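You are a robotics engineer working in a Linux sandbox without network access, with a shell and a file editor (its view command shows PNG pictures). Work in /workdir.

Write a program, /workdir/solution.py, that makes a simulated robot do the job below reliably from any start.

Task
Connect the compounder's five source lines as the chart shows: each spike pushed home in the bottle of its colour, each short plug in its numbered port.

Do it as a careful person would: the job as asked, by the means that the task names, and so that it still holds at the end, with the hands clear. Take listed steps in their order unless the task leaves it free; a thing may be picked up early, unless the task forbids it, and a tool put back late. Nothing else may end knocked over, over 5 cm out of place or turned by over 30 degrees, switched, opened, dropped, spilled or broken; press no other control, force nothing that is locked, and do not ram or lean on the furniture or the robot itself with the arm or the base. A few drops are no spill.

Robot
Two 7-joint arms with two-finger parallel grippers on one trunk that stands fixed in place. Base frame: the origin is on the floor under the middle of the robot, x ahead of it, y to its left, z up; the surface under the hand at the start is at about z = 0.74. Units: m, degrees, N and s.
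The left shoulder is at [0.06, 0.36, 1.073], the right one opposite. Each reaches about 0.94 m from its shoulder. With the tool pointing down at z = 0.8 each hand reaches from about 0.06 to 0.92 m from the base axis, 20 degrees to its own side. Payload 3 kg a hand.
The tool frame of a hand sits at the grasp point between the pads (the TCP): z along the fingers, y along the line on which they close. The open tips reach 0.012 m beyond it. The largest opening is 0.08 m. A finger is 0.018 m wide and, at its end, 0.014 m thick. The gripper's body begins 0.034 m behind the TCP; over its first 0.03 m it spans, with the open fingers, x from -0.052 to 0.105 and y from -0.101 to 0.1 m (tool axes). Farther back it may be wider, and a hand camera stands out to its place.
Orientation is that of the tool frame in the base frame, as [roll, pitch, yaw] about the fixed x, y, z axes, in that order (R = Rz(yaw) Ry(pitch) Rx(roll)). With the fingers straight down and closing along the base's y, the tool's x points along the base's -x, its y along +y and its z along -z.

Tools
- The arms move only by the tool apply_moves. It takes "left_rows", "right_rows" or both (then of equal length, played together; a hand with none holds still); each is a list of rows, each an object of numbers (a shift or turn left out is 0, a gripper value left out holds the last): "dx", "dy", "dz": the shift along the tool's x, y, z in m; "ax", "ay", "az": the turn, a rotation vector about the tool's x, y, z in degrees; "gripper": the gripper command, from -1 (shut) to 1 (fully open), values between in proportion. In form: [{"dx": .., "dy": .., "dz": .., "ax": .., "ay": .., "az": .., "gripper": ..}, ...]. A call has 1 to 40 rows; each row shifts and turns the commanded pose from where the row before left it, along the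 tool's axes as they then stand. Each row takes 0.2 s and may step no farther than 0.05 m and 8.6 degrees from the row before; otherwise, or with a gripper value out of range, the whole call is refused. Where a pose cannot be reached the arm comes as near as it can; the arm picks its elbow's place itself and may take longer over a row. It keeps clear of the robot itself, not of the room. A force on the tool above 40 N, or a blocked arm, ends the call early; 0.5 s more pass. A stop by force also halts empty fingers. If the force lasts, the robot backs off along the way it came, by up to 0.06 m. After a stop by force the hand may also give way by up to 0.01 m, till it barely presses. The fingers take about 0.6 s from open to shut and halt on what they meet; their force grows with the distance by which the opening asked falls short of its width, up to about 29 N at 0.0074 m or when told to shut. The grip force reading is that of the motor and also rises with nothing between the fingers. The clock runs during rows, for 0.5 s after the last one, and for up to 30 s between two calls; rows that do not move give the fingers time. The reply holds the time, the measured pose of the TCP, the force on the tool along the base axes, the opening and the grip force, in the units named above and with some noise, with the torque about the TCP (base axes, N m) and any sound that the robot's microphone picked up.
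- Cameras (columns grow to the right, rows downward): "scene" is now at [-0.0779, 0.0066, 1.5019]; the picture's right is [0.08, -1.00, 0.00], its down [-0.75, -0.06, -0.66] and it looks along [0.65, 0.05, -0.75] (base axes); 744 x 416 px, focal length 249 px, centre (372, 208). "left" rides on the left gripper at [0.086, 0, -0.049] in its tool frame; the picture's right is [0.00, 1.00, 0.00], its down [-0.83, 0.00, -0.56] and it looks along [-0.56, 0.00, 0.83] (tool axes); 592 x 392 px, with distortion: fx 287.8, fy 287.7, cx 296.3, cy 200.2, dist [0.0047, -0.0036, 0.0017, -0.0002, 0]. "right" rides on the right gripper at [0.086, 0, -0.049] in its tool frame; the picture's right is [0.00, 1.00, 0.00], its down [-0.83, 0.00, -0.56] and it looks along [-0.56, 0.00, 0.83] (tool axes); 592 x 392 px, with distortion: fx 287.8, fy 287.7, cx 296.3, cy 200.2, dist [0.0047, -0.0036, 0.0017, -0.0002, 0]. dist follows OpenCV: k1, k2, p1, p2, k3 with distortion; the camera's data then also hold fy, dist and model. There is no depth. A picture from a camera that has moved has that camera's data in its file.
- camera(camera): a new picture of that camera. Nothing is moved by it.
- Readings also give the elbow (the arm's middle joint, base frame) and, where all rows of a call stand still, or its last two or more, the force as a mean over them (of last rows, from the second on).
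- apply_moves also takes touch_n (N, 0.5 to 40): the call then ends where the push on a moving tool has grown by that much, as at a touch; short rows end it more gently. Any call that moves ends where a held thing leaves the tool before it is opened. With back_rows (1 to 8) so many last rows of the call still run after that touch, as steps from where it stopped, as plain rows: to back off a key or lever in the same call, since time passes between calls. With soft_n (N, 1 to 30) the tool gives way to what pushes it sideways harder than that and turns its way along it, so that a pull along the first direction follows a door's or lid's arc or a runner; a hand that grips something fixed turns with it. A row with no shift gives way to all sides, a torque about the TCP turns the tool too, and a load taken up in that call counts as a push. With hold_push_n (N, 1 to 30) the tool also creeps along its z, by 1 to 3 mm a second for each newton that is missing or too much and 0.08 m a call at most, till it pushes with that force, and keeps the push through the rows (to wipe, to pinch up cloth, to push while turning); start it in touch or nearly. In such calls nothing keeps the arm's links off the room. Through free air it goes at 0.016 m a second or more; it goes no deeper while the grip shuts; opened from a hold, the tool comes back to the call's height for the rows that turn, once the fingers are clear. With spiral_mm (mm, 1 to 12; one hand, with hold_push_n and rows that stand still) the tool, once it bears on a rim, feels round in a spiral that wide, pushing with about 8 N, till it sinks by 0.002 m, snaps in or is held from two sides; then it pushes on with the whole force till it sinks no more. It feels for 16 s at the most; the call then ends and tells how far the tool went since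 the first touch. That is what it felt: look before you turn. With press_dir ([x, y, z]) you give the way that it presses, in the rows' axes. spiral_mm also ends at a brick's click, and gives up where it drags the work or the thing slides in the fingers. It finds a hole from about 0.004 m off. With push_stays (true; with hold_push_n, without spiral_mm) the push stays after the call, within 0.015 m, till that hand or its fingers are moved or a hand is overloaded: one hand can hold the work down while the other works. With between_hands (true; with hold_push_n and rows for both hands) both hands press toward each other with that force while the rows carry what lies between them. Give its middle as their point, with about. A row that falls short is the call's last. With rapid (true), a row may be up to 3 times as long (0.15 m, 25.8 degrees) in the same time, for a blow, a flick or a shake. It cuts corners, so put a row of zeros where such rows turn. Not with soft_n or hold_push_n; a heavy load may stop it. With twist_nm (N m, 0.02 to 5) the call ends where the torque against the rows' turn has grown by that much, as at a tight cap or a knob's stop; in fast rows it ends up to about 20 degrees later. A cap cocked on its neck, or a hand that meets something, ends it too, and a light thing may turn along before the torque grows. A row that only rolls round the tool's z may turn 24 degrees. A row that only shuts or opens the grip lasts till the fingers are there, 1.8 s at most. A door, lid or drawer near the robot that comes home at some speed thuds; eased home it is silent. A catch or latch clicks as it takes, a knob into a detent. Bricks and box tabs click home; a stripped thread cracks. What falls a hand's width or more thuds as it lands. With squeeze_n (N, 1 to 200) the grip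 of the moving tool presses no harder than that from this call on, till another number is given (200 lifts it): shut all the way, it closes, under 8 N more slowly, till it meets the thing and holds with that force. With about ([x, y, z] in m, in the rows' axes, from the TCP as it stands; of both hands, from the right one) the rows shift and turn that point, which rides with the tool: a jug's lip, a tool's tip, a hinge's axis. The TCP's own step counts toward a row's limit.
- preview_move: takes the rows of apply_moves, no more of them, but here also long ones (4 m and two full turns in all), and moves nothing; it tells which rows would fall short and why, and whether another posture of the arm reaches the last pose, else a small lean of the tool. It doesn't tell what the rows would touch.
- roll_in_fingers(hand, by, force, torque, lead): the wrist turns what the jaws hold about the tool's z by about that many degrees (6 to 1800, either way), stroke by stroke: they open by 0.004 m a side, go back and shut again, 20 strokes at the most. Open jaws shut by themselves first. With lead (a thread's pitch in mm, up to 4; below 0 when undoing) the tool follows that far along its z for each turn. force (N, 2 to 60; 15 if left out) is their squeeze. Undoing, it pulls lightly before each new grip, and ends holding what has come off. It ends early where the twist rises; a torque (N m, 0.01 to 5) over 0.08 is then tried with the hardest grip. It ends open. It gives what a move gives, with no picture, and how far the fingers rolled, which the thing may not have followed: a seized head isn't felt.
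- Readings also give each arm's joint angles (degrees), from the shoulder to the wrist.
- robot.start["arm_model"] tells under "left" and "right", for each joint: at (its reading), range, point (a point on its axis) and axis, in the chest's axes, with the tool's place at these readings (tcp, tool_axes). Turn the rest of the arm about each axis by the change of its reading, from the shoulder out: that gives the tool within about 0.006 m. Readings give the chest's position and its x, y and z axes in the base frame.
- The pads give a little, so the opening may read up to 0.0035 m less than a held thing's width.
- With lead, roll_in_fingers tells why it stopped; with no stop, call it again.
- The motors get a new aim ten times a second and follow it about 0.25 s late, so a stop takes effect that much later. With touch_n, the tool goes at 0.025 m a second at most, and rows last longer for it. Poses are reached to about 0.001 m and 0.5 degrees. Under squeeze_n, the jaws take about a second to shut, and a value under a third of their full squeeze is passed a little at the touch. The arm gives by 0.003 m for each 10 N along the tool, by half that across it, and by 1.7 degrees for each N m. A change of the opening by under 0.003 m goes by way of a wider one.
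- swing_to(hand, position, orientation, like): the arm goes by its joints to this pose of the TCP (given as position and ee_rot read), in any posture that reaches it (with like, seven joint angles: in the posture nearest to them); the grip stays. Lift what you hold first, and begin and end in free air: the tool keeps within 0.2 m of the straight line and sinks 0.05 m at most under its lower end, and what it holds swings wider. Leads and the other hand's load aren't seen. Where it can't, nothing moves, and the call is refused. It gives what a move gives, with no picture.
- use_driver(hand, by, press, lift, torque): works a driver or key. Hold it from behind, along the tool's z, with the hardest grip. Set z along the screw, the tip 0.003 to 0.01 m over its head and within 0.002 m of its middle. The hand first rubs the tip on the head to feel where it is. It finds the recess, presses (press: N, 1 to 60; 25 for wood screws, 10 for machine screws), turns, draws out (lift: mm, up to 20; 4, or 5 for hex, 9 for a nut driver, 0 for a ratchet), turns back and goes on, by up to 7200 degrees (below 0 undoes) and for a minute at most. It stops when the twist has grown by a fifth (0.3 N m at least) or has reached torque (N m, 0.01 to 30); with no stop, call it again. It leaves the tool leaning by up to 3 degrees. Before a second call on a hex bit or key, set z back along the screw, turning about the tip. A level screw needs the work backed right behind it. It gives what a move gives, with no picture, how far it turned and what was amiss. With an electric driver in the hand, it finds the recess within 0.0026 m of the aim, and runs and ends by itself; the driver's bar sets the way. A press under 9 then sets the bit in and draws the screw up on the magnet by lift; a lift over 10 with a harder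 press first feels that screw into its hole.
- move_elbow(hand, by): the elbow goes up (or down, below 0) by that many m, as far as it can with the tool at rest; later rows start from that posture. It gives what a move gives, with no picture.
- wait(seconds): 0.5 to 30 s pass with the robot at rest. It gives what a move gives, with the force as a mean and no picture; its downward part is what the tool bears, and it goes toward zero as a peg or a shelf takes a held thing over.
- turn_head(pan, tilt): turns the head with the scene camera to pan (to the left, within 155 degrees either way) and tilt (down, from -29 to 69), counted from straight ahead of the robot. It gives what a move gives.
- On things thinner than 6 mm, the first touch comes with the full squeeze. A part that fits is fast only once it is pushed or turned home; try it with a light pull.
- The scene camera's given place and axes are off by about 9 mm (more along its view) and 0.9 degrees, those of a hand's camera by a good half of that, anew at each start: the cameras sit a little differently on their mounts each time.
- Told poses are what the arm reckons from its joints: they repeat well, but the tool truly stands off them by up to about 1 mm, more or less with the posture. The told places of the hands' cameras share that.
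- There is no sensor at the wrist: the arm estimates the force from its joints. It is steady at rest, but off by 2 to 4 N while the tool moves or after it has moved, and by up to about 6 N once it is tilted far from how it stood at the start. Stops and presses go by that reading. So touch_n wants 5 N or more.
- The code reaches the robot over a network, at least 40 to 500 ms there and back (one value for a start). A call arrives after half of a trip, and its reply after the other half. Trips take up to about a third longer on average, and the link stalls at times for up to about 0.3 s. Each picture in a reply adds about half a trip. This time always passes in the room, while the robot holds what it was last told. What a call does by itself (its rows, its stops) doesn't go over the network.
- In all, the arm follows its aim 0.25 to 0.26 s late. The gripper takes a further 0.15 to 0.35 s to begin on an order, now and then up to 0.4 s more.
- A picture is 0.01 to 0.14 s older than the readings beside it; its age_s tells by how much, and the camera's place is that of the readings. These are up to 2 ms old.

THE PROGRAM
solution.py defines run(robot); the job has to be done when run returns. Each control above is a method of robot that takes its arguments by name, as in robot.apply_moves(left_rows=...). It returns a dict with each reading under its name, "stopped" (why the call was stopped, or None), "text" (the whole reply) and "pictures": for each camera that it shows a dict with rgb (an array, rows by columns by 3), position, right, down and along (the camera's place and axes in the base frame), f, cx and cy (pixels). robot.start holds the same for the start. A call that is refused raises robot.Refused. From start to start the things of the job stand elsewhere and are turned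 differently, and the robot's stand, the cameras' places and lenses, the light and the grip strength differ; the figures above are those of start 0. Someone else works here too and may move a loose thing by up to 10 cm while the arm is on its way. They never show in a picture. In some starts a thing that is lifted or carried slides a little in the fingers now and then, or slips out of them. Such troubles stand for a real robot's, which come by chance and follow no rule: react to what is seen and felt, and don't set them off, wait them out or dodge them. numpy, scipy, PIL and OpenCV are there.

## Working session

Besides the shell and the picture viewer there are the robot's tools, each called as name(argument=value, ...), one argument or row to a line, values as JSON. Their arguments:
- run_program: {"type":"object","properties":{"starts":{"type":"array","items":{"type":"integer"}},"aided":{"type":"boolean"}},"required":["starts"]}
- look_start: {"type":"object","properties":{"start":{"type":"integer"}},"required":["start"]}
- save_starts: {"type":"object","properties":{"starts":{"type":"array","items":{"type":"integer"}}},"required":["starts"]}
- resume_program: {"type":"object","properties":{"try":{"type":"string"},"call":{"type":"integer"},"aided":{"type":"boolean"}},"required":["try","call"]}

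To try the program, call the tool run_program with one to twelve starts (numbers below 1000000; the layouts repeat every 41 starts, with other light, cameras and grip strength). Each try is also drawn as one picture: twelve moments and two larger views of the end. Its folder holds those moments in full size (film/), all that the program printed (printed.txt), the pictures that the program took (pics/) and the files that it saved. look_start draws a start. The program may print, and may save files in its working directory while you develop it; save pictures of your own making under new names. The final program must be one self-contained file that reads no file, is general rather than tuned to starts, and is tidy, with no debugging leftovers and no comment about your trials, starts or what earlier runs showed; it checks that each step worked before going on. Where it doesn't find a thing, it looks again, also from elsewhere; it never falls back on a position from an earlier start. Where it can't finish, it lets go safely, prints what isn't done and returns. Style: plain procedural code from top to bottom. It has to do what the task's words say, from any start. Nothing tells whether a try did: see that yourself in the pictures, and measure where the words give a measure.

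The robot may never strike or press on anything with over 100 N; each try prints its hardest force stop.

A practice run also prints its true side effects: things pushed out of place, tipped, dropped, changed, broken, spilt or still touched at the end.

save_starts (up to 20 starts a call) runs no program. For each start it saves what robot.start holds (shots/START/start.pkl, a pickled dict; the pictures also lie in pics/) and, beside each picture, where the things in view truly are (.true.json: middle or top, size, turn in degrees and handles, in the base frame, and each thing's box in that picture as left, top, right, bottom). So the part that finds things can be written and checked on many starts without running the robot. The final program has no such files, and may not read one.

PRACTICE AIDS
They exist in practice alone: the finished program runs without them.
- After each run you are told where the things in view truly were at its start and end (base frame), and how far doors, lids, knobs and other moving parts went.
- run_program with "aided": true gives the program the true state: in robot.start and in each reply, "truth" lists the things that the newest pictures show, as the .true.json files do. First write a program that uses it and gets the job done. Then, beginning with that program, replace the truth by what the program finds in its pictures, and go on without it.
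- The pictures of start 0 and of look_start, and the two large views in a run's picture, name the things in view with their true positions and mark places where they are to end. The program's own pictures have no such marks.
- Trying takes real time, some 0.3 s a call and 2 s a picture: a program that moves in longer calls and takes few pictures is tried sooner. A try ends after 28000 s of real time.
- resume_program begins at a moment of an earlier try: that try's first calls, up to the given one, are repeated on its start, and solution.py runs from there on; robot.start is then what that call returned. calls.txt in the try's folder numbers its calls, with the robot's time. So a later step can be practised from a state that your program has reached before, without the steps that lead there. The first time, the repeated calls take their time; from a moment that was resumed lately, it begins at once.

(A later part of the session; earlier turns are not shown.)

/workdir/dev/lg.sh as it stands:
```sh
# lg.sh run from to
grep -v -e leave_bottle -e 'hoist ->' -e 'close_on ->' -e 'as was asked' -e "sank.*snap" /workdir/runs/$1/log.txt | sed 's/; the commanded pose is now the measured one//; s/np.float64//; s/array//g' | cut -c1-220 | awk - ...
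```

```bash
cd /workdir; cat src/e_plan.py
```

```text
# ---------------------------------------------------------------- planning

def anchor_of(colour):
    """Where a line's cable leaves its seated end, or None if it is loose."""
    if (colour, "plug") in state["seated"]:
        return port_of(colour, 0.04)
    if (colour, "spike") in state["seated"]:
        return cap_of(colour) + 0.05 * UP
    return None


def turning_point(colour):
    """The place in front of the compounder where a hand turns level for this line's spike, and back."""
    return at_height((port_of(colour) + cap_of(colour)) / 2 - 0.18 * toward(state["unit"][2]), HOVER_Z)


def level_posture(hand, colour):
    """Best heading and joint angles for a level hand at a bottle, with their worth; None if there are none."""
    turns = np.repeat([-12.0, -6.0, 0.0, 6.0, 12.0], 24)
    yaws = state["unit"][2] + turns
    angles = LEVEL_POSTURE + np.random.default_rng(0).normal(0.0, 20.0, (len(turns), 7))
    margins = []
    for place in (cap_of(colour) + 0.06 * UP, cap_of(colour) + 0.02 * UP, turning_point(colour)):
        angles, margin = inverse(hand, place, level_tool(yaws), angles)
        margins.append(margin)
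    margin = np.min(margins[1:], 0)
    worth = np.minimum(margin, 30.0) - 0.05 * np.abs(angles - LEVEL_POSTURE).max(1) - 0.5 * np.abs(turns)
    best = np.where(margin > 8.0, worth, -np.inf).argmax()
    return (yaws[best], angles[best], worth[best]) if margin[best] > 8.0 else None


def plan_seating():
    """Note for each connector which hands can seat it, the better one first."""
    state["level"] = {(hand, colour): level_posture(hand, colour) for hand in HANDS for colour in HUES}
    state["able"] = {}
    for colour in HUES:
        state["able"][colour, "plug"] = [hand for hand in HANDS
                                         if within_reach(hand, port_of(colour, 0.01), state["unit"][2])]
        state["able"][colour, "spike"] = sorted((hand for hand in HANDS if state["level"][hand, colour]),
                                                key=lambda hand: -state["level"][hand, colour][2])


def hand_room(points, yaws):
    """How far the body and camera of a hand that is down on the table stay from all obstacles."""
    body = np.meshgrid(np.linspace(-0.03, 0.03, 4), np.linspace(-0.101, 0.101, 11))
    camera = np.meshgrid(np.linspace(-0.105, 0.052, 9), np.linspace(-0.05, 0.05, 6))
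    ahead, left = (np.r_[a.ravel(), b.ravel()] for a, b in zip(body, camera))
    return on_map(state["room"], in_base(frames(points, yaws), ahead, left, 0.0)).min(1)


def can_grasp(hand, points, yaws, *spare):
    return np.all([within_reach(hand, at_height(points, z), yaws, *spare) for z in (GRASP_Z, LOOK_Z, HOVER_Z)], 0)


def untried(points, yaws):
    """Whether grasps differ from all those that have failed; a cable that was missed may arch over a stretch."""
    fresh = np.ones(np.shape(yaws), bool)
    for part, point, yaw in state["failed"]:
        if part == "cable":
            fresh &= level_distance(points, point) > 0.04
        else:
            fresh &= (level_distance(points, point) > 0.01) | (np.abs(angle_between(yaws, yaw) - 90.0) < 70.0)
    return fresh


def white_parts(line):
    """Points on the flange and pin of a line's spike."""
    if "spike" not in line["ends"]:
        return np.zeros((0, 3))
    place, yaw = line["ends"]["spike"]
    return in_base((*place[:2], yaw), np.array([0.022, 0.022, 0.022, 0.028, 0.034, 0.039]),
                   np.array([-0.008, 0.0, 0.008, 0.0, 0.0, 0.0]), TABLE)


def points_of(colours):
    """Points on these lines, and one far away so that there is always a nearest."""
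    lines = [line for colour, line in state["lines"].items() if colour in colours]
    return np.vstack([[[-1.0, 0.0, TABLE]]] + [line["points"] for line in lines] + [white_parts(line) for line in lines])


def other_lines(colour):
    return points_of(set(HUES) - {colour})


def gap_to(points, places):
    return cKDTree(points[:, :2]).query(places[..., :2])[0]


def lies_under(colour, other):
    """Whether another line crosses over this one: it was laid later, or it makes a gap in this one."""
    line, later = state["lines"][colour], state["laid"][other] - state["laid"][colour]
    spots = line["points"] if later > 0 else line["gaps"] if later == 0 else []
    return other != colour and len(spots) > 0 and cdist(spots, state["lines"][other]["points"]).min() < 0.004


def connector_grasp(colour, kind):
    """Hand, point, heading and opening for a connector that can be picked up and seated; else None."""
    line = state["lines"].get(colour)
    if not line or kind not in line["ends"]:
        return None
    place, yaw = line["ends"][kind]
    point, width = place - GRIP_BACK[kind] * toward(yaw), WIDTH[kind] + 0.008
    own = np.vstack([line["points"], white_parts(line)])
    for points, half_width in ((own, 0.014), (other_lines(colour), 0.0)):
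        ahead, left = np.abs(in_frame((*point[:2], yaw), points))
        if np.any((ahead < 0.012) & (left >= half_width) & (left < width / 2 + 0.0155)):
            return None
    ahead, left = in_frame((*place[:2], yaw), other_lines(colour))
    if np.any((ahead > -0.025) & (ahead < TIP[kind] + 0.002) & (np.abs(left) < 0.008)):
        return None
    if hand_room(point[None], np.array([yaw]))[0] < 0.012 or not untried(point, yaw):
        return None
    hands = [hand for hand in state["able"][colour, kind] if can_grasp(hand, point, yaw)]
    if kind == "plug":
        hands.sort(key=lambda hand: -SIDE[hand] * point[1])
    hands.sort(key=lambda hand: level_distance(pose(hand)[0], point) > 0.03)
    return (hands[0], point, yaw, width) if hands else None


def free_lengths(colour):
    """For each point of a line, how far it is along the cable from the end that hangs lowest from a pinch there."""
    line, anchor = state["lines"][colour], anchor_of(colour)
    sides = np.array([line["along"], line["along"].max() - line["along"]])
    if anchor is None:
        return LINE - sides.min(0)
    ends = line["points"][sides.argmin(1)]
    if "spike" in line["ends"]:
        return sides[level_distance(ends, line["ends"]["spike"][0]).argmin()] + 0.025
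    gaps = level_distance(ends, anchor)
    return np.maximum(LINE - 0.04 - gaps.min() - sides[gaps.argmin()], 0.05)


def cable_grasp(colour, anyhow=False):
    """Hand, point, heading and opening to pinch a line's cable, or anyhow any part of it; None if there is no room."""
    line = state["lines"].get(colour)
    if not line:
        return None
    own, foreign = line["points"], other_lines(colour)
    picks = np.argsort(line["along"])[::10]
    near = cdist(own[picks], own) < 0.007
    spots = near @ own / near.sum(1, keepdims=True)
    ends = np.array(line["thick"] + [own[line["along"].argmin()], own[line["along"].argmax()]])
    usable = (anyhow | (cdist(spots, ends).min(1) > 0.03)) & (gap_to(foreign, spots) > 0.012)
    if anchor_of(colour) is not None:
        usable &= level_distance(spots, anchor_of(colour)) > 0.06
    if not usable.any():
        return None
    turns = np.arange(0.0, 360.0, 15.0)
    spots, picks = np.repeat(spots[usable], len(turns), 0), np.repeat(picks[usable], len(turns))
    yaws = np.tile(turns, usable.sum())
    nearby = np.vstack([own, white_parts(line), foreign[gap_to(own, foreign) < 0.06]])
    ahead, left = np.abs(in_frame(frames(spots, yaws), nearby))
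    left[ahead > 0.012] = 1.0
    left, outside = np.hsplit(left, [len(own) + anyhow * len(white_parts(line))])
    widths = np.full(len(spots), 0.022)
    for _ in range(4):      # open wider till no finger comes down on the line itself
        beside = np.where(left < widths[:, None] / 2 + 0.016, left, 0.0).max(1)
        widths = np.maximum(widths, 2.0 * beside + 0.01)
    inside = left < widths[:, None] / 2
    remote = np.abs(line["along"] - line["along"][picks, None]) > 0.045
    doubled = np.any(inside[:, :len(own)] & remote, 1) | ((inside.sum(1) > 75) & (not anyhow))
    spare = np.hstack([np.where(inside, 1.0, left), outside]).min(1) - widths / 2 - 0.014
    room = hand_room(spots, yaws)
    wanted = 0.1 if anchor_of(colour) is not None else LINE if anyhow else LINE / 2
    worth = (6.0 * np.minimum(spare, 0.008) + 3.0 * np.minimum(room, 0.035) - 3.0 * widths - 0.15 * doubled
             - 0.5 * np.abs(free_lengths(colour)[picks] - wanted))
    worth[(widths > (0.08 if anyhow else 0.056)) | (spare < 0.002) | (room < 0.007) | ~untried(spots, yaws)] = -np.inf
    worths = []
    for hand in HANDS:
        stays = (level_distance(spots, pose(hand)[0]) < 0.012) & (angle_between(yaws, heading(hand)) < 16.0)
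        worths.append(np.where(can_grasp(hand, spots, yaws), worth + 0.05 * (stays + SIDE[hand] * spots[:, 1]), -np.inf))
    which, i = np.unravel_index(np.argmax(worths), (2, len(spots)))
    return (HANDS[which], spots[i], yaws[i], widths[i]) if np.isfinite(worths[which][i]) else None


def table_spots():
    """Spots on the free table that have room for a hand."""
    spots = state["cells"][::10, ::10].reshape(-1, 3)
    return spots[(on_map(state["room"], spots) > 0.08) & (on_map(state["edge_room"], spots) > 0.04)
                 & (spots[:, 0] < 0.72)]


def lane_worth(colour, kind, places, yaws, lanes, spread=0.0):
    """How good it is to lay a line along lanes, so that an end comes to lie at places with these headings.

    A doubled line lies by spread to either side of its lane.
    """
    others = other_lines(colour)
    loose = points_of([other for other in HUES if other != colour and anchor_of(other) is None])
    end = in_base(frames(places, yaws), np.array([-0.04, 0.0, 0.04]), 0.0, TABLE)
    worth = (1.5 * np.minimum(gap_to(others, end).min(1) - spread, 0.07)
             + 0.5 * np.minimum(gap_to(others, lanes) - spread, 0.04).mean(1)
             + 3.0 * np.minimum(gap_to(loose, lanes).min(1) - spread, 0.035)
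             + 2.0 * np.minimum(hand_room(places, yaws) - spread, 0.05)
             + 3.0 * np.minimum(on_map(state["edge_room"], np.hstack([end, lanes])).min(1) - spread, 0.055)
             + 3.0 * np.minimum(on_map(state["room"], lanes).min(1) - spread, 0.03))
    for gain, spare, spare_turn in ((0.1, 0.0, 0.0), (0.05, 0.015, 10.0), (0.03, 0.03, 20.0), (0.02, 0.03, 45.0)):
        worth += gain * np.any([can_grasp(hand, places, yaws, spare + spread / 2, spare_turn)
                                for hand in state["able"][colour, kind]], 0)
    return worth


def passable(hand, points, yaws):
    """Whether a hand reaches all of each row of poses without having to unwind its wrist."""
    return within_reach(hand, points, yaws).all(1) & (np.abs(np.diff(wrist_turn(hand, points, yaws))) < 120.0).all(1)


def plug_route(hand, colour):
    """Poses from overhead down to a port, along which a hand that holds the plug lays the line out.

    The route is as long as the line, so that no slack is left to go astray.
    """
    lead, first, pause, second = (grid.reshape(-1, 1) for grid in np.meshgrid(
        np.arange(0.0, 0.21, 0.025), np.arange(-150.0, 151.0, 15.0), [0.0, 0.06], [-90.0, -45.0, 0.0, 45.0, 90.0]))
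    stride, bend = 0.02, np.radians(0.06)       # bend: the cable that a degree of turn takes up
    along = np.arange(0.0, LINE - 0.08, stride)
    again = lead + bend * np.abs(first) + pause
    yaws = state["unit"][2] + 180.0 + sum(np.sign(turn) * np.clip((along - start) / bend, 0.0, np.abs(turn))
                                          for start, turn in ((lead, first), (again, second)))
    lanes = port_of(colour, 0.05) + stride * (np.cumsum(toward(yaws), 1) - toward(yaws))
    route = at_height(lanes, np.interp((along / along[-2]) ** 0.85, [0.0, 1.0], [PORT_Z + PORT_VIEW, CARRY_Z]))[:, :-1]
    depth, side = in_frame(state["unit"], lanes)
    open_slots = [slot for slot, other in zip(SLOTS, state["chart"]) if other != colour and anchor_of(other) is None]
    before_port = np.any([np.abs(side - slot) < 0.02 for slot in open_slots + [np.inf]], 0)
    worth = (lane_worth(colour, "spike", lanes[:, -1], yaws[:, -1], lanes)
             - 0.4 * np.where(before_port, np.maximum(depth + 0.17, 0.0), 0.0).max(1)
             - 0.0002 * (np.abs(first) + 1.5 * np.abs(second))[:, 0] - 0.05 * lanes[:, -1, 0])
    usable = passable(hand, route, yaws[:, :-1] + 180.0) & ((again + bend * np.abs(second))[:, 0] < along[-1] - 0.1)
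    if not usable.any():
        raise Setback(f"there is no lane for the {colour} line")
    i = np.where(usable, worth, -np.inf).argmax()
    return route[i, ::-1], yaws[i, -2::-1] + 180.0


def cable_route(hand, colour, kind):
    """Point overhead, last point and heading for a hand that pinches a cable, to lay it out so that an end lies well."""
    line, anchor, position = state["lines"][colour], anchor_of(colour), pose(hand)[0]
    lengths, distances = free_lengths(colour), level_distance(line["points"], position)
    hang = min(lengths[distances.argmin()], LINE - 0.05)
    if anchor is None and hang < 0.35:
        spread, twists = 0.04, [90.0, -90.0]
    else:
        freer = line["points"][np.where(distances < 0.02, lengths, np.inf).argmin()] - position
        spread, twists = 0.0, [0.0 if freer @ toward(heading(hand)) > 0.0 else 180.0]
    spots = table_spots()
    spot, outward, twist = (grid.ravel() for grid in np.meshgrid(range(len(spots)), np.arange(0.0, 360.0, 20.0), twists))
    places, yaws = spots[spot], outward + twist
    lanes = places[:, None] - np.linspace(0.0, hang - 0.05, 8)[:, None] * toward(outward)[:, None]
    route = np.stack([at_height(places + 0.01 * toward(outward), TABLE + hang + 0.06),
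                      at_height(lanes[:, -1], GRASP_Z + 0.016)], 1)
    usable = (passable(hand, route, yaws[:, None]) & (hand_room(route[:, 1], yaws) > 0.025)
              & (on_map(state["edge_room"], route[:, 1]) > 0.04))
    if anchor is not None:
        usable &= ((np.linalg.norm(route - anchor, axis=2).max(1) < LINE - 0.07 - hang)
                   & (angle_between(outward, bearing(places - anchor)) < 80.0))
    for place, yaw in state["shifted"][colour, kind][-4:]:       # what has not helped is not done again
        usable &= (level_distance(places, place) > 0.06) | (angle_between(outward, yaw) > 30.0)
    if not usable.any():
        raise Setback(f"there is no free place for the {colour} line")
    places, outward, lanes, route, yaws = (values[usable] for values in (places, outward, lanes, route, yaws))
    worth = (lane_worth(colour, kind, places, outward, lanes, spread) - 0.03 * level_distance(places, position)
             - 0.00004 * angle_between(yaws, heading(hand)))
    i = worth.argmax()
    state["shifted"][colour, kind].append((places[i], outward[i]))
    return *route[i], yaws[i]


def clearance(points):
    return np.minimum(on_map(state["room"], points), gap_to_unit(points))


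def is_caught(colour):
    """Whether a loose line may run under the compounder or upset something, and drawing it away is still of use."""
    if colour not in state["lines"] or anchor_of(colour) is not None or state["freed"].count(colour) >= 4:
        return False
    points = state["lines"][colour]["points"]
    return gap_to_unit(points).min() < 0.008 or on_map(state["tall_room"], points).min() < 0.02


def freeing_goal(hand, colour):
    """Where a hand that holds a line goes, to draw it away along the table from what it is nearest to."""
    line, position, anchor = state["lines"][colour], pose(hand)[0], anchor_of(colour)
    gaps = clearance(line["points"])
    lengths = np.abs(line["along"] - line["along"][level_distance(line["points"], position).argmin()])
    touching = gaps < gaps.min() + 0.004
    i = np.where(touching, lengths, np.inf).argmin()
    outward, pull = (grid.ravel() for grid in np.meshgrid(np.arange(0.0, 360.0, 5.0), np.arange(-0.13, 0.28, 0.04)))
    goals = at_height(line["points"][i] + (lengths[i] + pull)[:, None] * toward(outward), GRASP_Z + 0.03)
    yaws = np.full(len(goals), heading(hand))
    ways = np.linspace(position, goals, 17)[1:]
    room = np.min([hand_room(points, yaws) for points in ways], 0)
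    gain = clearance(line["points"][i] + 0.05 * toward(outward)) - gaps[i]
    usable = (can_grasp(hand, goals, yaws) & (room > 0.004) & (gain > 0.008) & (lengths[i] + pull > 0.05)
              & (on_map(state["edge_room"], goals) > 0.05)
              & (gap_to(on_unit(-0.03, SLOTS, 0.0), ways[4:]).min(0) > 0.06))
    if anchor is not None:
        usable &= level_distance(goals, anchor) < 0.25
    if not usable.any():
        raise Setback(f"there is no room to draw the {colour} line away")
    worth = (np.minimum(room, 0.02) + 0.3 * np.minimum(hand_room(goals, yaws), 0.05) + 0.5 * gain
             - 0.3 * np.abs(pull - 0.07 - np.ptp(lengths[touching])) - 0.5 * np.maximum(goals[:, 0] - 0.7, 0.0))
    return goals[np.where(usable, worth, -np.inf).argmax()]


def resting_place(hand, colour):
    """A free spot near a hand where it can put down what it holds of a line."""
    position = pose(hand)[0]
    spots = table_spots()
    yaws = np.full(len(spots), heading(hand))
    usable = can_grasp(hand, spots, yaws) & (hand_room(spots, yaws) > 0.02)
    if anchor_of(colour) is not None:
        usable &= level_distance(spots, anchor_of(colour)) < 0.28
    worth = (np.minimum(gap_to(other_lines(colour), spots), 0.06) + np.minimum(on_map(state["edge_room"], spots), 0.12)
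             - 0.2 * level_distance(spots, position))
    return spots[np.where(usable, worth, -np.inf).argmax()] if usable.any() else position
```

```bash
cd /workdir; cat src/f_work.py src/z_main.py
```

```text
# ---------------------------------------------------------------- picking up and putting down

def pick_up(colour, part, plan):
    """Close a hand on a connector or the cable. Gives the hand, or None if a close look shows no way to."""
    grasp = plan()
    for _ in range(4):
        if grasp is None:
            return None
        hand, point, yaw, width = grasp
        use(hand)
        if level_distance(pose(hand)[0], point) > 0.03 or angle_between(heading(hand), yaw) > 20.0:
            rise(hand, HOVER_Z)
            fly(hand, np.array([min(point[0], BACK - 0.11), point[1], HOVER_Z]), yaw, width=width)
            lift_elbow(hand)
            if point[0] > BACK - 0.11:
                move(hand, at_height(point, HOVER_Z), step=0.03)
        move(hand, at_height(point, LOOK_Z), tool(yaw), step=0.03)
        absorb(hand, take(hand))
        read_map()
        grasp = plan()
        if grasp and grasp[0] == hand and level_distance(grasp[1], point) < 0.015 and angle_between(grasp[2], yaw) < 20.0:
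            state["failed"].append((part, *grasp[1:3]))
            close_on(colour, part, *grasp)
            state["failed"].pop()
            return hand
    return None


def close_on(colour, part, hand, point, yaw, width):
    """Go down to the table with the fingers round a part and close them."""
    move(hand, at_height(point, GRASP_Z + 0.05), tool(yaw), step=0.03, width=width)
    move(hand, at_height(point, GRASP_Z + 0.022), tool(yaw), step=0.015)
    touched = not slide(hand, at_height(point, GRASP_Z), tool(yaw), step=0.004, touch_n=8.0)
    if part not in WIDTH and not touched:
        touched = not slide(hand, at_height(point, GRASP_Z - 0.005), step=0.001, touch_n=6.0)
    if pose(hand)[0][2] > GRASP_Z + 0.0012:
        raise Setback(f"a finger came down on something beside the {colour} {part}")
    for _ in range(3):
        if touched:
            slide(hand, pose(hand)[0] + 0.001 * UP)     # pads that touch the table stick on it
        touched = not grip(hand, 0.0)
        if not touched:
            break
    if not HELD_WIDTH[part][0] < opening(hand) < HELD_WIDTH[part][1]:
        raise Setback(f"the fingers did not close on the {colour} {part}")
    state["held"] = part
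    state["laid"][colour] = max(state["laid"].values()) + 1


def holding(hand):
    return state["held"] is not None and opening(hand) > (0.009 if state["held"] in WIDTH else 0.0008)


def check_hold(hand, colour):
    if not holding(hand):
        raise Setback(f"the {colour} {state['held']} slipped out of the fingers")


def let_go(hand, width=0.03):
    grip(hand, width)
    state["held"] = None


def hoist(hand, overhead, yaw):
    """Lift a line till it hangs free, and take it round the compounder's front to a point overhead."""
    position, yaw_now = pose(hand)[0], heading(hand)
    inward = toward(shoulder_bearing(hand, position) + 180.0)
    tops = at_height(position + np.arange(0.0, 0.4, 0.02)[:, None] * inward, overhead[2])
    top = tops[within_reach(hand, tops, yaw_now).argmax()]
    travel(hand, np.array([position + 0.08 * UP, top]), np.full(2, yaw_now), step=0.03, ramp=3)
    front = on_unit(-0.12, np.array([-1.0, 1.0]) * UNIT_HALF_WIDTH, 0.0)[:, 0].min()
    if top[0] > front and on_map(state["room"], np.linspace(top, overhead, 20)).min() < 0.1:
        exits = top + np.array([[front - top[0], aside, 0.0] for aside in (0.0, 0.04, -0.04, 0.08, -0.08, 0.12, -0.12)])
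        room = on_map(state["room"], np.linspace(top, exits, 12)[1:]).clip(max=0.07).sum(0)
        fly(hand, exits[(room * within_reach(hand, exits, yaw_now)).argmax()], yaw_now, step=0.03, ramp=6)
    fly(hand, overhead, yaw, step=0.03, ramp=6)


def free_line(colour):
    """Draw a line gently out of a tight spot; to lift it there might drag along or upset what it touches."""
    def plan():
        return cable_grasp(colour) or cable_grasp(colour, anyhow=True)
    if colour in state["lines"] and not cable_grasp(colour):
        survey_round(colour)
    hand = pick_up(colour, "line", plan)
    if hand is None:
        raise Setback(f"the {colour} line cannot be taken where it lies")
    source, goal = pose(hand)[0], freeing_goal(hand, colour)
    state["freed"].append(colour)
    forget(colour)
    move(hand, source + 0.015 * UP, step=0.01)
    slide(hand, goal, step=0.005, touch_n=15.0)
    let_go(hand, max(0.03, opening(hand) + 0.015))
    look_back(hand, (source + goal) / 2, source)
    check_seats()


def shift_line(colour, kind):
    """Pinch a line's cable and lay it out afresh, so that this end can be picked up.

    If that has not helped, a loose line is lifted by its spike, so that a fold or a twist falls out of it.
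    """
    by_spike = anchor_of(colour) is None and len(state["shifted"][colour, kind]) % 2
    hand = by_spike and pick_up(colour, "spike", lambda: connector_grasp(colour, "spike"))
    hand = hand or pick_up(colour, "cable", lambda: cable_grasp(colour))
    if hand is None:
        raise Setback(f"the {colour} cable cannot be pinched where it lies")
    source = pose(hand)[0]
    overhead, finish, yaw = cable_route(hand, colour, kind)
    forget(colour)
    if anchor_of(colour) is None:
        hoist(hand, overhead, yaw)
    else:
        lifted = source + 0.08 * UP + 0.03 * toward(bearing(anchor_of(colour) - source))
        travel(hand, np.array([lifted, overhead]), np.array([heading(hand), yaw]), step=0.02, ramp=4)
    check_hold(hand, colour)
    route = np.array([overhead - 0.075 * UP, finish + 0.024 * UP, finish])
    travel(hand, route, np.full(3, yaw), step=0.02, ramp=3)
    let_go(hand)
    look_back(hand, (overhead + finish) / 2, source)


def look_back(hand, place, source):
    """Look at where a line has been laid, and at where it came from."""
    survey(hand, at_height(place, TABLE))
    if level_distance(place, source) > 0.12:
        survey(hand, at_height(source, TABLE))


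# ---------------------------------------------------------------- seating

def track_unit(hand, shot):
    """Find the compounder in a picture, or else in further ones, and follow it if it has been moved."""
    unit = find_housing(shot)
    for distance in (0.33, 0.42):
        if unit is None:
            shot = front_view(hand, distance)
            unit = find_housing(shot)
    if unit is None:
        raise Setback("the compounder was not found again")
    if level_distance(in_base(unit, 0.0, SLOTS, 0.0), on_unit(0.0, SLOTS, 0.0)).max() > 0.003:
        state["units"] = {other: known + unit - state["unit"] for other, known in state["units"].items()}
        state["unit"] = unit
        plan_seating()
    return shot


def check_seats():
    """Look at the compounder from the front, and take off the list what has come out of it."""
    hand = state["hand"]
    rise(hand, HOVER_Z)
    shot = track_unit(hand, front_view(hand))
    missing = {end for end in state["seated"] if not shows_seated(shot, *end)}
    for turn in (20.0, -20.0):      # a cable may hide a connector from one side
        if missing:
            shot = front_view(hand, turn=turn)
            missing = {end for end in missing if not shows_seated(shot, *end)}
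    state["seated"] -= missing


def push_home(hand, colour, kind, home):
    """Feel for the hole with the held connector and push till it snaps."""
    check_hold(hand, colour)
    since = len(state["sounds"])
    send(hand, [{}] * 3, spiral_mm=4.0, hold_push_n=PUSH[kind], press_dir=[-1.0, 0.0, 0.0])
    position, orientation = pose(hand)
    entered = (position - home) @ orientation[:, 0] < 0.7 * (TIP[kind] - HOME[kind])
    for force in (25.0, 30.0, 30.0):
        if entered and not heard("snap", since):
            send(hand, [{}] * 6, hold_push_n=force, press_dir=[-1.0, 0.0, 0.0])
    if not heard("snap", since):
        if kind == "plug" or not entered:
            raise Setback(f"the {colour} {kind} did not go in")
        spike_tip_depth(hand, colour)
        press_afresh(hand, home)        # a spike that is half in would lift its bottle if it were drawn back
        if not heard("snap", since):
            state["stuck"].add((colour, kind))
    state["seated"].add((colour, kind))
    let_go(hand)


def press_afresh(hand, home):
    """Take a new hold on a spike that stands in its bottle, and push it on."""
    since = len(state["sounds"])
    for _ in range(3):
        grip(hand, 0.024)
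        slide(hand, home + 0.007 * UP, step=0.004)
        grip(hand, 0.0)
        slide(hand, home - 0.012 * UP, step=0.002, touch_n=35.0)
        if heard("snap", since):
            return


def seat_plug(hand, colour):
    """Lay the line out in front of the compounder, and push the plug that a hand has picked up into its port."""
    source = pose(hand)[0]
    forget(colour)
    if anchor_of(colour) is None:
        route, yaws = plug_route(hand, colour)
        hoist(hand, route[0], yaws[0])
        check_hold(hand, colour)
        travel(hand, route[1:], yaws[1:], step=0.02, ramp=3)
    else:
        route = port_of(colour, 0.1)[None]
        rise(hand, LOOK_Z)
        fly(hand, port_of(colour, 0.05) + PORT_VIEW * UP, state["unit"][2], step=0.025)
    check_hold(hand, colour)
    shot = take(hand)
    depth = depth_in_hand(shot, colour, "plug")
    if not shows_face(shot):
        track_unit(hand, front_view(hand))
        fly(hand, port_of(colour, 0.05) + PORT_VIEW * UP, state["unit"][2], step=0.025)
    clear, near, home = port_of(colour, GRIP_BACK["plug"] + np.array([0.042, TIP["plug"] + 0.0045, HOME["plug"]]))
    move(hand, clear + depth * UP, tool(state["unit"][2]))
    slide(hand, near + depth * UP, tool(state["unit"][2]), step=0.004, touch_n=10.0)
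    push_home(hand, colour, "plug", home + depth * UP)
    slide(hand, pose(hand)[0] + 0.05 * UP)
    look_back(hand, route[len(route) // 4], source)


def seat_spike(hand, colour):
    """Turn a hand level, so that the spike it has picked up points down, and push that into its bottle."""
    source = pose(hand)[0]
    forget(colour)
    inward = toward(bearing(turning_point(colour) - source))
    route = np.array([source + 0.04 * UP + 0.01 * inward, source + 0.11 * UP + 0.07 * inward, turning_point(colour)])
    travel(hand, route, np.array([heading(hand), heading(hand), state["unit"][2]]), tilt=10.0, step=0.03, ramp=2)
    check_hold(hand, colour)
    track_unit(hand, take(hand))
    if state["level"][hand, colour] is None:
        raise Setback(f"the {colour} bottle is out of the {hand} hand's reach")
    yaw, angles, _ = state["level"][hand, colour]
    ahead, level = toward(yaw), level_tool(yaw)
    lift_elbow(hand, stages=3)
    change_posture(hand, turning_point(colour), level, angles, stages=3)
    move(hand, cap_of(colour) - 0.12 * ahead + 0.08 * UP, level)
    check_hold(hand, colour)
    cap = cap_of(colour) - spike_tip_depth(hand, colour) * ahead
    move(hand, cap + 0.06 * UP, level)
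    slide(hand, cap + (TIP["spike"] + 0.003) * UP, level, step=0.004, touch_n=10.0)
    push_home(hand, colour, "spike", cap + HOME["spike"] * UP)
    leave_bottle(hand, colour)
    if open_ends():
        survey(hand, at_height((source + port_of(colour, 0.2)) / 2, TABLE))


def shed_cables(hand, angle):
    """Roll a level hand to both sides round the box under its body, to tip off a cable that lies on that."""
    position, level = pose(hand)
    rolls = np.interp(np.arange(1, 41), [0, 10, 30, 40], [0.0, angle, -angle, 0.0])
    orientations = level @ Rotation.from_rotvec(np.outer(rolls, UP), degrees=True).as_matrix()
    follow(hand, position + BOX_DROP * (orientations[:, :, 0] - level[:, 0]), orientations)


def leave_bottle(hand, colour):
    """Draw a level hand back from the bottles without taking a cable along, and turn its fingers down again."""
    position, orientation = pose(hand)
    yaw, depth = state["unit"][2], in_frame(state["unit"], position)[0]
    place = turning_point(colour) + (0.0 if state["held"] else 0.06) * UP
    if depth > 0.0:
        back = position - (depth - 0.073) * toward(bearing(orientation[:, 2]))
        slide(hand, back, step=0.015)
        for angle in (55.0, 70.0, 80.0):
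            slide(hand, at_height(back, HOUSING_Z + 0.15))
            shed_cables(hand, angle)
            if slide(hand, place, touch_n=5.0):
                break
    slide(hand, place)
    angles = inverse(hand, place, tool(yaw), DOWN_POSTURE)[0][0]
    change_posture(hand, place, tool(yaw), angles, stages=3 if state["held"] else 1)


def tidy_up():
    """After a setback: bring the working hand back to pointing down, empty and above the table."""
    hand = state["hand"]
    colour = max(state["laid"], key=state["laid"].get)      # the line that was picked up last
    position, orientation = pose(hand)
    depth, side = in_frame(state["unit"], position)
    if not holding(hand):
        let_go(hand, max(0.022, opening(hand) + 0.008))
    elif depth > -0.05 and abs(side) < UNIT_HALF_WIDTH:
        slide(hand, position + 0.03 * orientation[:, 0], step=0.01)
    if orientation[2, 2] > -0.8:
        leave_bottle(hand, colour)
    if state["held"]:
        rise(hand, GRASP_Z + 0.08)
        spot = resting_place(hand, colour)
        fly(hand, at_height(spot, GRASP_Z + 0.08), heading(hand), step=0.025)
        move(hand, at_height(spot, GRASP_Z + 0.025))
        slide(hand, at_height(spot, GRASP_Z + 0.003), step=0.004, touch_n=8.0)
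        let_go(hand)
    rise(hand, HOVER_Z)


# ---------------------------------------------------------------- the job

def begin(robot):
    start = robot.start
    state.update(robot=robot, reading=start, sounds=[], model=start["arm_model"], lens={},
                 chest=np.array(start["chest position"]), chest_axes=np.array(start["chest axes"]).T,
                 mount={camera: np.zeros(6) for camera in ("scene",) + HANDS}, units={}, print={}, hand="left",
                 chart=list(HUES), seated=set(), stuck=set(), held=None, failed=[], freed=[],
                 shifted={(colour, kind): [] for colour in HUES for kind in WIDTH},
                 laid=dict.fromkeys(HUES, 0), setbacks=dict.fromkeys(HUES, 0))
    for hand in HANDS:
        position, orientation = pose(hand)
        camera = start["pictures"][hand]
        state["lens"][hand] = (orientation.T @ (camera["position"] - position), orientation.T @ camera["along"])
    new_map()


def get_bearings():
    """Read the chart and the bottles, calibrate both hands and map the table."""
    for hand in HANDS:
        park(hand)
    state["chart"] = find_unit_and_chart()
    for hand in HANDS:
        state["bottles"] = read_bottles(calibrate(hand))
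        survey_side(hand)
    find_table_edge()
    read_map()
    plan_seating()


def look_for(colour):
    """Look over the table, and then farther out, till a line shows."""
    survey_table()
    places = [(0.42, 0.0), (0.36, 0.5), (0.6, 0.55), (0.8, 0.3), (0.36, -0.5), (0.6, -0.55), (0.8, -0.3)]
    for x, y in places:
        if colour not in state["lines"]:
            survey(HANDS[y < 0.0], np.array([x, y, TABLE]))


def open_ends():
    """The connectors that are not seated yet: plugs before spikes."""
    return [(colour, kind) for kind in ("plug", "spike") for colour in state["chart"]
            if (colour, kind) not in state["seated"]]


def first_ends():
    """For each line that is not connected yet, the kind of the end that is to be seated first."""
    return {colour: kind for colour in state["chart"] for kind in ("spike", "plug") if (colour, kind) in open_ends()}


def next_end():
    """The end to work on: a plug if any will do, of a line that lies on top and is easy to pick up.

    Spikes go into the outer bottles first, as a seated spike's cable may fall over the caps farther out.
    So the plugs of those lines come last, which leaves them on top.
    """
    ends = first_ends().items()

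    def cost(end):
        colour, kind = end
        outer = abs(SLOTS[state["bottles"].index(colour)]) / PITCH
        order = 15.0 - 1.2 * outer if kind == "spike" else 1.2 * outer
        order += 1.5 * state["setbacks"][colour] - 0.01 * state["laid"][colour]
        if colour not in state["lines"]:
            return order + 2.0 + state["setbacks"][colour]
        covered = any(lies_under(colour, other) for other in state["lines"] if (other, kind) in ends)
        awkward = 0.0 if connector_grasp(colour, kind) else 1.0 if cable_grasp(colour) else 5.0
        return order + 4.0 * is_caught(colour) + 3.0 * covered + awkward
    return min(ends, key=cost)


def line_to_shift(colour):
    """This line; but if that leaves the fingers no room, the one that hems it in most."""
    if colour not in state["lines"] or cable_grasp(colour):
        return colour
    own = state["lines"][colour]["points"]
    closeness = {other: np.mean(gap_to(points_of([other]), own) < 0.03) for other in first_ends()
                 if other != colour and not is_caught(other) and cable_grasp(other)}
    return max(closeness, key=closeness.get) if any(closeness.values()) else colour


def work_on(colour, kind):
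    """Seat a connector if it can be picked up as it lies; else see to it that it lies better."""
    if colour not in state["lines"]:
        look_for(colour)
    if is_caught(colour):
        free_line(colour)
    elif hand := pick_up(colour, kind, lambda: connector_grasp(colour, kind)):
        (seat_plug if kind == "plug" else seat_spike)(hand, colour)
    elif cable_grasp(shifted := line_to_shift(colour)):
        shift_line(shifted, first_ends()[shifted])
    else:
        free_line(colour)


def attempt(step, *arguments):
    """Carry out a step. False, with the reason printed, if it didn't work."""
    try:
        step(*arguments)
    except (Setback, state["robot"].Refused) as setback:
        print(f"Setback: {setback}.")
        return False
    return True


def connect_lines():
    for _ in range(60):
        if not open_ends() or sum(state["setbacks"].values()) > 20:
            return
        colour, kind = next_end()
        since = len(state["sounds"])
        worked = attempt(work_on, colour, kind)
        if not worked:
            state["setbacks"][colour] += 1
            if not any(attempt(tidy_up) for _ in range(3)):
                return
        if not worked or heard("pop", since) or not open_ends():
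            attempt(check_seats)
            if open_ends():
                attempt(survey_table)


def run(robot):
    begin(robot)
    if any(attempt(get_bearings) for _ in range(3)):
        connect_lines()
    if state["held"]:
        let_go(state["hand"])
    for hand in HANDS:
        attempt(park, hand)
    for colour, kind in open_ends() + sorted(state["stuck"]):
        print(f"Not done: the {colour} {kind} is not seated.")
```

```bash
cd /workdir; ls runs | tail -14; cat dev/dbg.py; sh dev/lg.sh 037_start20 0 900
```

```text
036_start52
036_start56
037_start20
037_start21
037_start22
037_start23
037_start24
037_start25
037_start26
037_start27
037_start28
037_start29
037_start30
037_start93


# ------------------------------------------------------------ development only
import pickle, time, functools, traceback
np.set_printoptions(precision=4,suppress=True,linewidth=200)
LOG=open('log.txt','w',buffering=1); NSHOT=[0]; NMAP=[0]
def log(*a): print(f"[{state['reading']['t']:.0f}]",*a,file=LOG)
def take(camera):
    r=state['robot'].camera(camera=camera); listen(r); shot=dict(r['pictures'][camera],camera=camera); NSHOT[0]+=1
    state['truth']=r.get('truth')
    pickle.dump(dict(shot=shot,truth=r.get('truth'),reading={k:v for k,v in state['reading'].items() if k not in('pictures','truth')},
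        unit=state.get('unit'),mount=dict(state['mount']),seated=set(state['seated'])),open(f's{NSHOT[0]:03d}.pkl','wb'))
    log('   shot',NSHOT[0],camera)
    return balanced(shot)
COL=dict(red=(255,0,0),yellow=(255,220,0),green=(0,200,0),blue=(40,90,255),purple=(200,0,255))
def mapview():
    im=np.full(MAP_SHAPE+(3,),150,np.uint8); im[state['marked']]=120; im[state['room']==0]=40; im[~state['on_table']]=(110,80,60)
    for c in HUES: im[state['coloured'][c]]=np.array(COL[c])//2
    px=lambda p:(int(round((p[1]-MAP_ORIGIN[1])/CELL)),int(round((p[0]-MAP_ORIGIN[0])/CELL)))
    for c,l in state['lines'].items(): im[l['mask']]=COL[c]
    for c,l in state['lines'].items():
        for k,(p,h) in l['ends'].items(): cv2.line(im,px(p),px(p+0.04*toward(h)),(255,255,255) if k=='spike' else (0,0,0),2)
    if ROUTE[0] is not None:
        for p in ROUTE[0]: cv2.circle(im,px(p),1,(0,255,255),-1)
    return im
_read_map=read_map
def read_map():
    _read_map(); cv2.imwrite(f'm{NSHOT[0]:03d}.png',mapview()[::-1,::-1,::-1])
_keep=keep
def keep(reply):
    _keep(reply)
    ex=[l for l in reply['text'].splitlines() if l.startswith('heard')]
    st=(reply["stopped"] or "").replace("; the commanded pose is now the measured one","").replace("stopped in ","")[:90]
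    if (st or ex) and "as was asked" not in st and not ("sank" in st and ex): log("   !",st,ex,np.array(reply[state["hand"]+"_position"]),reply[state["hand"]+"_force"])
    return reply
def traced(name,show=False):
    f=globals()[name]
    def g(*a,**k):
        if not show: log(name,*[x for x in a if not callable(x)])
        try: r=f(*a,**k)
        except Exception as e:
            if not getattr(e,'told',0): log('  FAIL in',name,type(e).__name__,e,pose(state['hand'])[0],joints(state['hand']),opening(state['hand'])); e.told=1
            raise
        if show: log('  ',name,'->',r)
        return r
    globals()[name]=g
for n in ('work_on','shift_line','tidy_up','look_for','leave_bottle','press_afresh','survey_table'): traced(n)
for n in ('cable_route',): traced(n,True)
ROUTE=[None]
_plug_route=plug_route
def plug_route(hand,colour):
    r,y=_plug_route(hand,colour); ROUTE[0]=r; log('   route',r[0],y[0].round(),'spike at',(r[0]-0.02*toward(y[0]))[:2]); return r,y
_seat_plug=seat_plug
def seat_plug(hand,colour):
    _seat_plug(hand,colour); l=state['lines'].get(colour)
    if l and 'spike' in l['ends'] and ROUTE[0] is not None:
        r=ROUTE[0]; y=bearing(r[0]-r[1]); p,h=l['ends']['spike']
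        log('   landed',np.round(in_frame((*(r[0]+0.02*toward(y))[:2],y),p),3),round((h-y+180)%360-180),'graspable' if connector_grasp(colour,'spike') else 'NOT graspable')
    else: log('   landed ?')
_push_home=push_home
def push_home(hand,colour,kind,home):
    n=len(state['sounds']); t=state['reading']['t']; _push_home(hand,colour,kind,home); p,o=pose(hand)
    log('   pushed',colour,kind,((p-home)@o).round(4),state['sounds'][n:],round(state['reading']['t']-t))
_change_posture=change_posture
def change_posture(hand,goal,orientation,angles,stages=1):
    if abs(orientation[2,2])>0.9 and abs(pose(hand)[1][2,2])>0.9: log('   elbow',hand,joints(hand).round(),stages)
    _change_posture(hand,goal,orientation,angles,stages)
_attempt=attempt
def attempt(step,*a):
    ok=_attempt(step,*a)
    if not ok: log('  SETBACK in',getattr(step,'__name__',''),a)
    return ok
_close_on=close_on
def close_on(colour,part,hand,point,yaw,width):
    o=''
    for t in state['truth'] or []:
        if part in WIDTH and t['name']==f'{colour} line {part}':
            ht=(t['yaw']+90-yaw+90)%180-90+yaw; e=point+GRIP_BACK[part]*toward(yaw)-(np.array(t['centre'])-toward(ht)*(0.004 if part=='plug' else 0.013))
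            o=f"err {e@toward(ht)*1e3:.1f} {e@toward(ht+90)*1e3:.1f} {yaw-ht:.0f} z {t['centre'][2]} tilt {t.get('tilt')}"
    log('   grasp',hand,point[:2],round(yaw),round(width,3),o)
    _close_on(colour,part,hand,point,yaw,width); log('   closed',opening(hand),pose(hand)[0][2].round(4))
for n in ('free_line','check_seats','survey_round'): traced(n)
for n in ('freeing_goal',): traced(n,True)
_match_housing=match_housing
def match_housing(shot,unit,margin,turns,cell):
    r=_match_housing(shot,unit,margin,turns,cell)
    if cell<0.001: log('   housing %.2f'%r[0],(np.array(in_frame(state['unit'],r[1]))*1e3).round(1),round(r[1][2]-state['unit'][2],1))
    return r
_shows_face=shows_face
def shows_face(shot):
    r=_shows_face(shot)
    if not r: log('   FACE NOT SEEN')
    return r
_shows_seated=shows_seated
def shows_seated(shot,colour,kind):
    r=_shows_seated(shot,colour,kind)
    if not r and pose(shot['camera'])[0][2]>0.9: log('   NOT SEEN seated',colour,kind)
    return r
_depth_in_hand=depth_in_hand
def depth_in_hand(shot,colour,kind):
    r=_depth_in_hand(shot,colour,kind); p,o=pose(shot['camera'])
    log('   depth %.1f'%(r*1e3),[(o.T@(np.array(t['centre'])-p)*1e3).round(1) for t in state['truth'] or [] if t['name']==f'{colour} line {kind}'],opening(shot['camera']))
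    return r
_pivot_in_hand=pivot_in_hand
def pivot_in_hand(shot,colour,depth):
    r=_pivot_in_hand(shot,colour,depth); log('   pivot',r,[t.get('tilt') for t in state['truth'] or [] if t['name']==f'{colour} line spike']); return r
[4]    elbow left [-11.  -4. -33. 118.  -2.  65. -14.] 1
(1) (2) (3) (4) (5) (6) (7) (8) (9) (10) (11) (12) (13) (14) (15) [55] work_on yellow plug
(16) [69]    grasp left [0.6406 0.2592] -12 0.023 
[75]    closed 0.0134 0.7539
[75]    route [0.343  0.2561 1.22  ] 264.0 spike at [0.3449 0.276 ]
(17) [92]    depth 6.8 [] 0.0134
[100]    pushed yellow plug [-0.0002 -0.     -0.0013] ['heard: snap'] 5
[107]    elbow left [-83.  -4.  37. 117.   2.  66. -16.] 1
(18) (19) [117]    landed [-0.011 -0.045] -5 graspable
[117] work_on red plug
[117] shift_line red plug
(20) [130]    grasp right [ 0.679 -0.341] 90 0.028 
[138]    closed 0.0025 0.7535
[138]    cable_route -> (([ 0.3783, -0.3098,  1.1045]), ([ 0.4242, -0.0494,  0.77  ]), (170.0))
(21) (22) [163] work_on red plug
[174]    elbow left [ 28.  46.  49.  82. -36.  68. -18.] 2
(23) [178]    grasp left [ 0.3928 -0.272 ] -98 0.023 
[184]    closed 0.0134 0.7542
[184]    route [0.47   0.2593 1.22  ] 264.0 spike at [0.472  0.2792]
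(24) [202]    depth 5.2 [] 0.0134
[212]    pushed red plug [ 0.0028  0.     -0.0024] ['heard: snap'] 7
(25) (26) [220]    landed [-0.02   0.011] -1 graspable
[220] work_on blue plug
[229]    elbow left [ 18.  -7. -60. 118.  -6.  65. -10.] 1
(27) [238]    grasp right [ 0.744  -0.3676] -8 0.023 
[244]    closed 0.0134 0.7547
[244]    route [ 0.4687 -0.4147  1.22  ] 474.0 spike at [ 0.4769 -0.4329]
(28) [262]    depth 8.0 [] 0.0134
[270]    pushed blue plug [-0.0012 -0.0001 -0.0008] ['heard: snap'] 5
[276]    elbow right [-132.   37.  101.  115.  -37.   76.   12.] 1
(29) (30) [286]    landed [-0.005  0.021] -1 graspable
[286] work_on green plug
[286] shift_line green plug
[292]    elbow right [ -50.   14.   42.  122.  -13.   48. -150.] 2
(31) [297]    grasp right [ 0.6167 -0.4507] 150 0.022 
[306]    closed 0.0029 0.7533
[306]    cable_route -> (([ 0.685 , -0.3513,  1.0647]), ([ 0.5726, -0.5459,  0.77  ]), (150.0))
(32) [325] work_on green plug
(33) [331]    grasp right [ 0.7154 -0.4028] 60 0.023 
[337]    closed 0.0136 0.7534
[337]    route [ 0.359  -0.2856  1.22  ] 429.0 spike at [ 0.3519 -0.3043]
(34) [353]    depth 6.2 [] 0.0134
[361]    pushed green plug [ 0.0006  0.0003 -0.001 ] ['heard: snap'] 5
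(35) (36) [370]    landed [0.003 0.014] 6 graspable
[370] work_on purple plug
[370] free_line purple
(37) (38) (39) [397]    grasp left [0.6646 0.2049] 240 0.039 
[406]    closed 0.0024 0.7524
[406]    freeing_goal -> [0.432  0.4176 0.784 ]
(40) (41) [430] check_seats
(42) [433]    housing 0.99 [1.5 0.8] 0.0
[433] work_on purple plug
[433] shift_line purple plug
[436]    elbow left [-35. -16.  52. 148.  19.  44.   2.] 2
(43) [440]    grasp left [0.4773 0.2429] 0 0.022 
[449]    closed 0.0025 0.7536
[449]    cable_route -> (([ 0.3383, -0.1098,  1.1148]), ([0.386 , 0.1608, 0.77  ]), (350.0))
(44) (45) [470] work_on purple plug
(46) [475]    grasp left [0.4539 0.0105] -70 0.023 
[481]    closed 0.0134 0.7539
[481]    route [0.2918 0.0286 1.22  ] 279.0 spike at [0.2886 0.0484]
(47) [496]    depth 6.2 [] 0.0134
[504]    pushed purple plug [ 0.0016  0.     -0.0013] ['heard: snap'] 4
(48) (49) [510]    landed [ 0.013 -0.053] 25 NOT graspable
[510] work_on purple spike
[510] shift_line purple spike
[514]    elbow left [ 13.  -7.  36. 143.   5.  43. -31.] 2
(50) [518]    grasp left [0.3729 0.012 ] 285 0.022 
[527]   FAIL in shift_line Setback the fingers did not close on the purple cable [0.3731 0.012  0.7535] [ 48.5  26.9  -0.3 140.6   0.9  12.5 -27.5] 0.0
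[527]   SETBACK in g ('purple', 'spike')
[527] tidy_up
[530] check_seats
(51) [533]    housing 0.99 [0.7 0.8] 0.0
[533] survey_table
(52) (53) [546]    elbow left [  2.  -5. -46. 118.  -4.  65. -12.] 1
(54) (55) [554] work_on blue spike
(56) [560]    grasp right [ 0.4953 -0.4206] -66 0.025 
[566]    closed 0.0157 0.7541
(57) [570]    housing 0.92 [0. 0.] 0.0
(58) [579]    depth 7.2 [] 0.0156
[579]    pivot -2.0 []
[588]    pushed blue spike [-0.0007  0.0001 -0.0002] ['heard: snap'] 5
[599]    !  ['heard: pop'] [ 0.6703 -0.0155  0.9518] [-0.4, 1.1, 4.5]
(59) [615] check_seats
(60) [618]    housing 0.91 [0. 0.] 0.0
[618]    NOT SEEN seated blue plug
(61) [620]    NOT SEEN seated blue plug
(62) [622]    NOT SEEN seated blue plug
[622] survey_table
(63) (64) (65) (66) [640] work_on blue plug
[640] free_line blue
[640] survey_round blue
(67) (68) [650]   FAIL in free_line Setback the blue line cannot be taken where it lies [ 0.5326 -0.651   1.0543] [-10.3  19.9 -19.1  93.7  -7.9  93.7 -28.4] 0.08
[650]   SETBACK in g ('blue', 'plug')
[650] tidy_up
[651] check_seats
(69) [656]    housing 0.91 [0. 0.] 0.0
[656] survey_table
(70) (71) (72) (73) [674] work_on blue plug
[674] free_line blue
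[674] survey_round blue
(74) (75) [685]   FAIL in free_line Setback the blue line cannot be taken where it lies [ 0.6525 -0.7856  1.0412] [-24.2  45.4 -17.9  55.4   6.5  88.7 -38.5] 0.08
[685]   SETBACK in g ('blue', 'plug')
[685] tidy_up
[687] check_seats
(76) [691]    housing 0.90 [0. 0.] 0.0
[691] survey_table
(77) (78) (79) (80) [709] work_on blue plug
[709] free_line blue
[709] survey_round blue
(81) (82) [719]   FAIL in free_line Setback the blue line cannot be taken where it lies [ 0.5318 -0.6529  1.0542] [ -9.2  20.2 -20.6  93.6  -7.8  93.7 -28.7] 0.08
[719]   SETBACK in g ('blue', 'plug')
[719] tidy_up
[721] check_seats
(83) [724]    housing 0.91 [0. 0.] 0.0
[724] survey_table
(84) (85) (86) (87) [743] work_on blue plug
[743] look_for blue
[743] survey_table
(88) (89) (90) (91) [766]    elbow right [-10.  -3. -35. 117.  -2.  66. -14.] 1
(92) (93) (94) (95) (96) (97) [795] free_line blue
[795] survey_round blue
(98) (99) [801]   FAIL in free_line Setback the blue line cannot be taken where it lies [ 0.6376 -0.8003  1.0408] [-41.2  43.    9.5  58.1 -12.1  87.6 -32.2] 0.08
[801]   SETBACK in g ('blue', 'plug')
[801] tidy_up
[802] check_seats
(100) [807]    housing 0.91 [0. 0.] 0.0
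[807] survey_table
(101) (102) (103) (104) [826] work_on blue plug
[826] free_line blue
[826] survey_round blue
[831]    elbow left [-10.  -4. -34. 118.  -3.  65. -13.] 1
(105) (106) [838]   FAIL in free_line Setback the blue line cannot be taken where it lies [ 0.5123 -0.6551  1.0533] [-41.3  16.6  15.2  97.9 -16.8  93.7 -22.7] 0.08
[838]   SETBACK in g ('blue', 'plug')
[838] tidy_up
[840] check_seats
(107) [844]    housing 0.91 [ 0.8 -0. ] 0.0
[844] survey_table
(108) (109) (110) (111) [863] work_on red spike
[868]    elbow left [-28. -21.  44. 153.  21.  44.  87.] 2
(112) [872]    grasp left [0.447  0.2578] 88 0.025 
[878]    closed 0.0152 0.7535
(113) [882]    housing 0.88 [0.7 0.8] 0.0
(114) [890]    depth 8.5 [] 0.0152
[890]    pivot -1.0 []
[899]    pushed red spike [-0.0009 -0.0001  0.0008] ['heard: snap'] 6
```

```bash
cd /workdir; cat dev/sh.py; python dev/sh.py 037_start20 3 1 57 58 59 60 61 62 m64 m66 m68; ls runs/037_start20 | grep -v -e pkl -e '^m' ; ls runs/037_start20/film
```

```text
# sh.py run cols scale shots...   (mNN for a map)
exec(open('/workdir/dev/env.py').read())
r=sys.argv[1]; ims=[]
for a in sys.argv[4:]:
    if a[0]=='m': im=cv2.resize(cv2.imread(f'runs/{r}/m{int(a[1:]):03d}.png')[:,:,::-1],None,fx=0.66,fy=0.66,interpolation=cv2.INTER_AREA)
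    else: im=np.ascontiguousarray(pickle.load(open(f'runs/{r}/s{int(a):03d}.pkl','rb'))['shot']['rgb'])
    im=np.ascontiguousarray(im); cv2.putText(im,a,(4,16),0,0.6,(255,255,0),2); ims.append(im)
grid(ims,int(sys.argv[2]),'v/a.png',float(sys.argv[3]))
calls.txt
film
film.png
log.txt
pics
printed.txt
solution.py
00_0s.png
01_48s.png
02_107s.png
03_174s.png
04_276s.png
05_444s.png
06_614s.png
07_801s.png
08_989s.png
09_1221s.png
10_1504s.png
11_1778s.png
```

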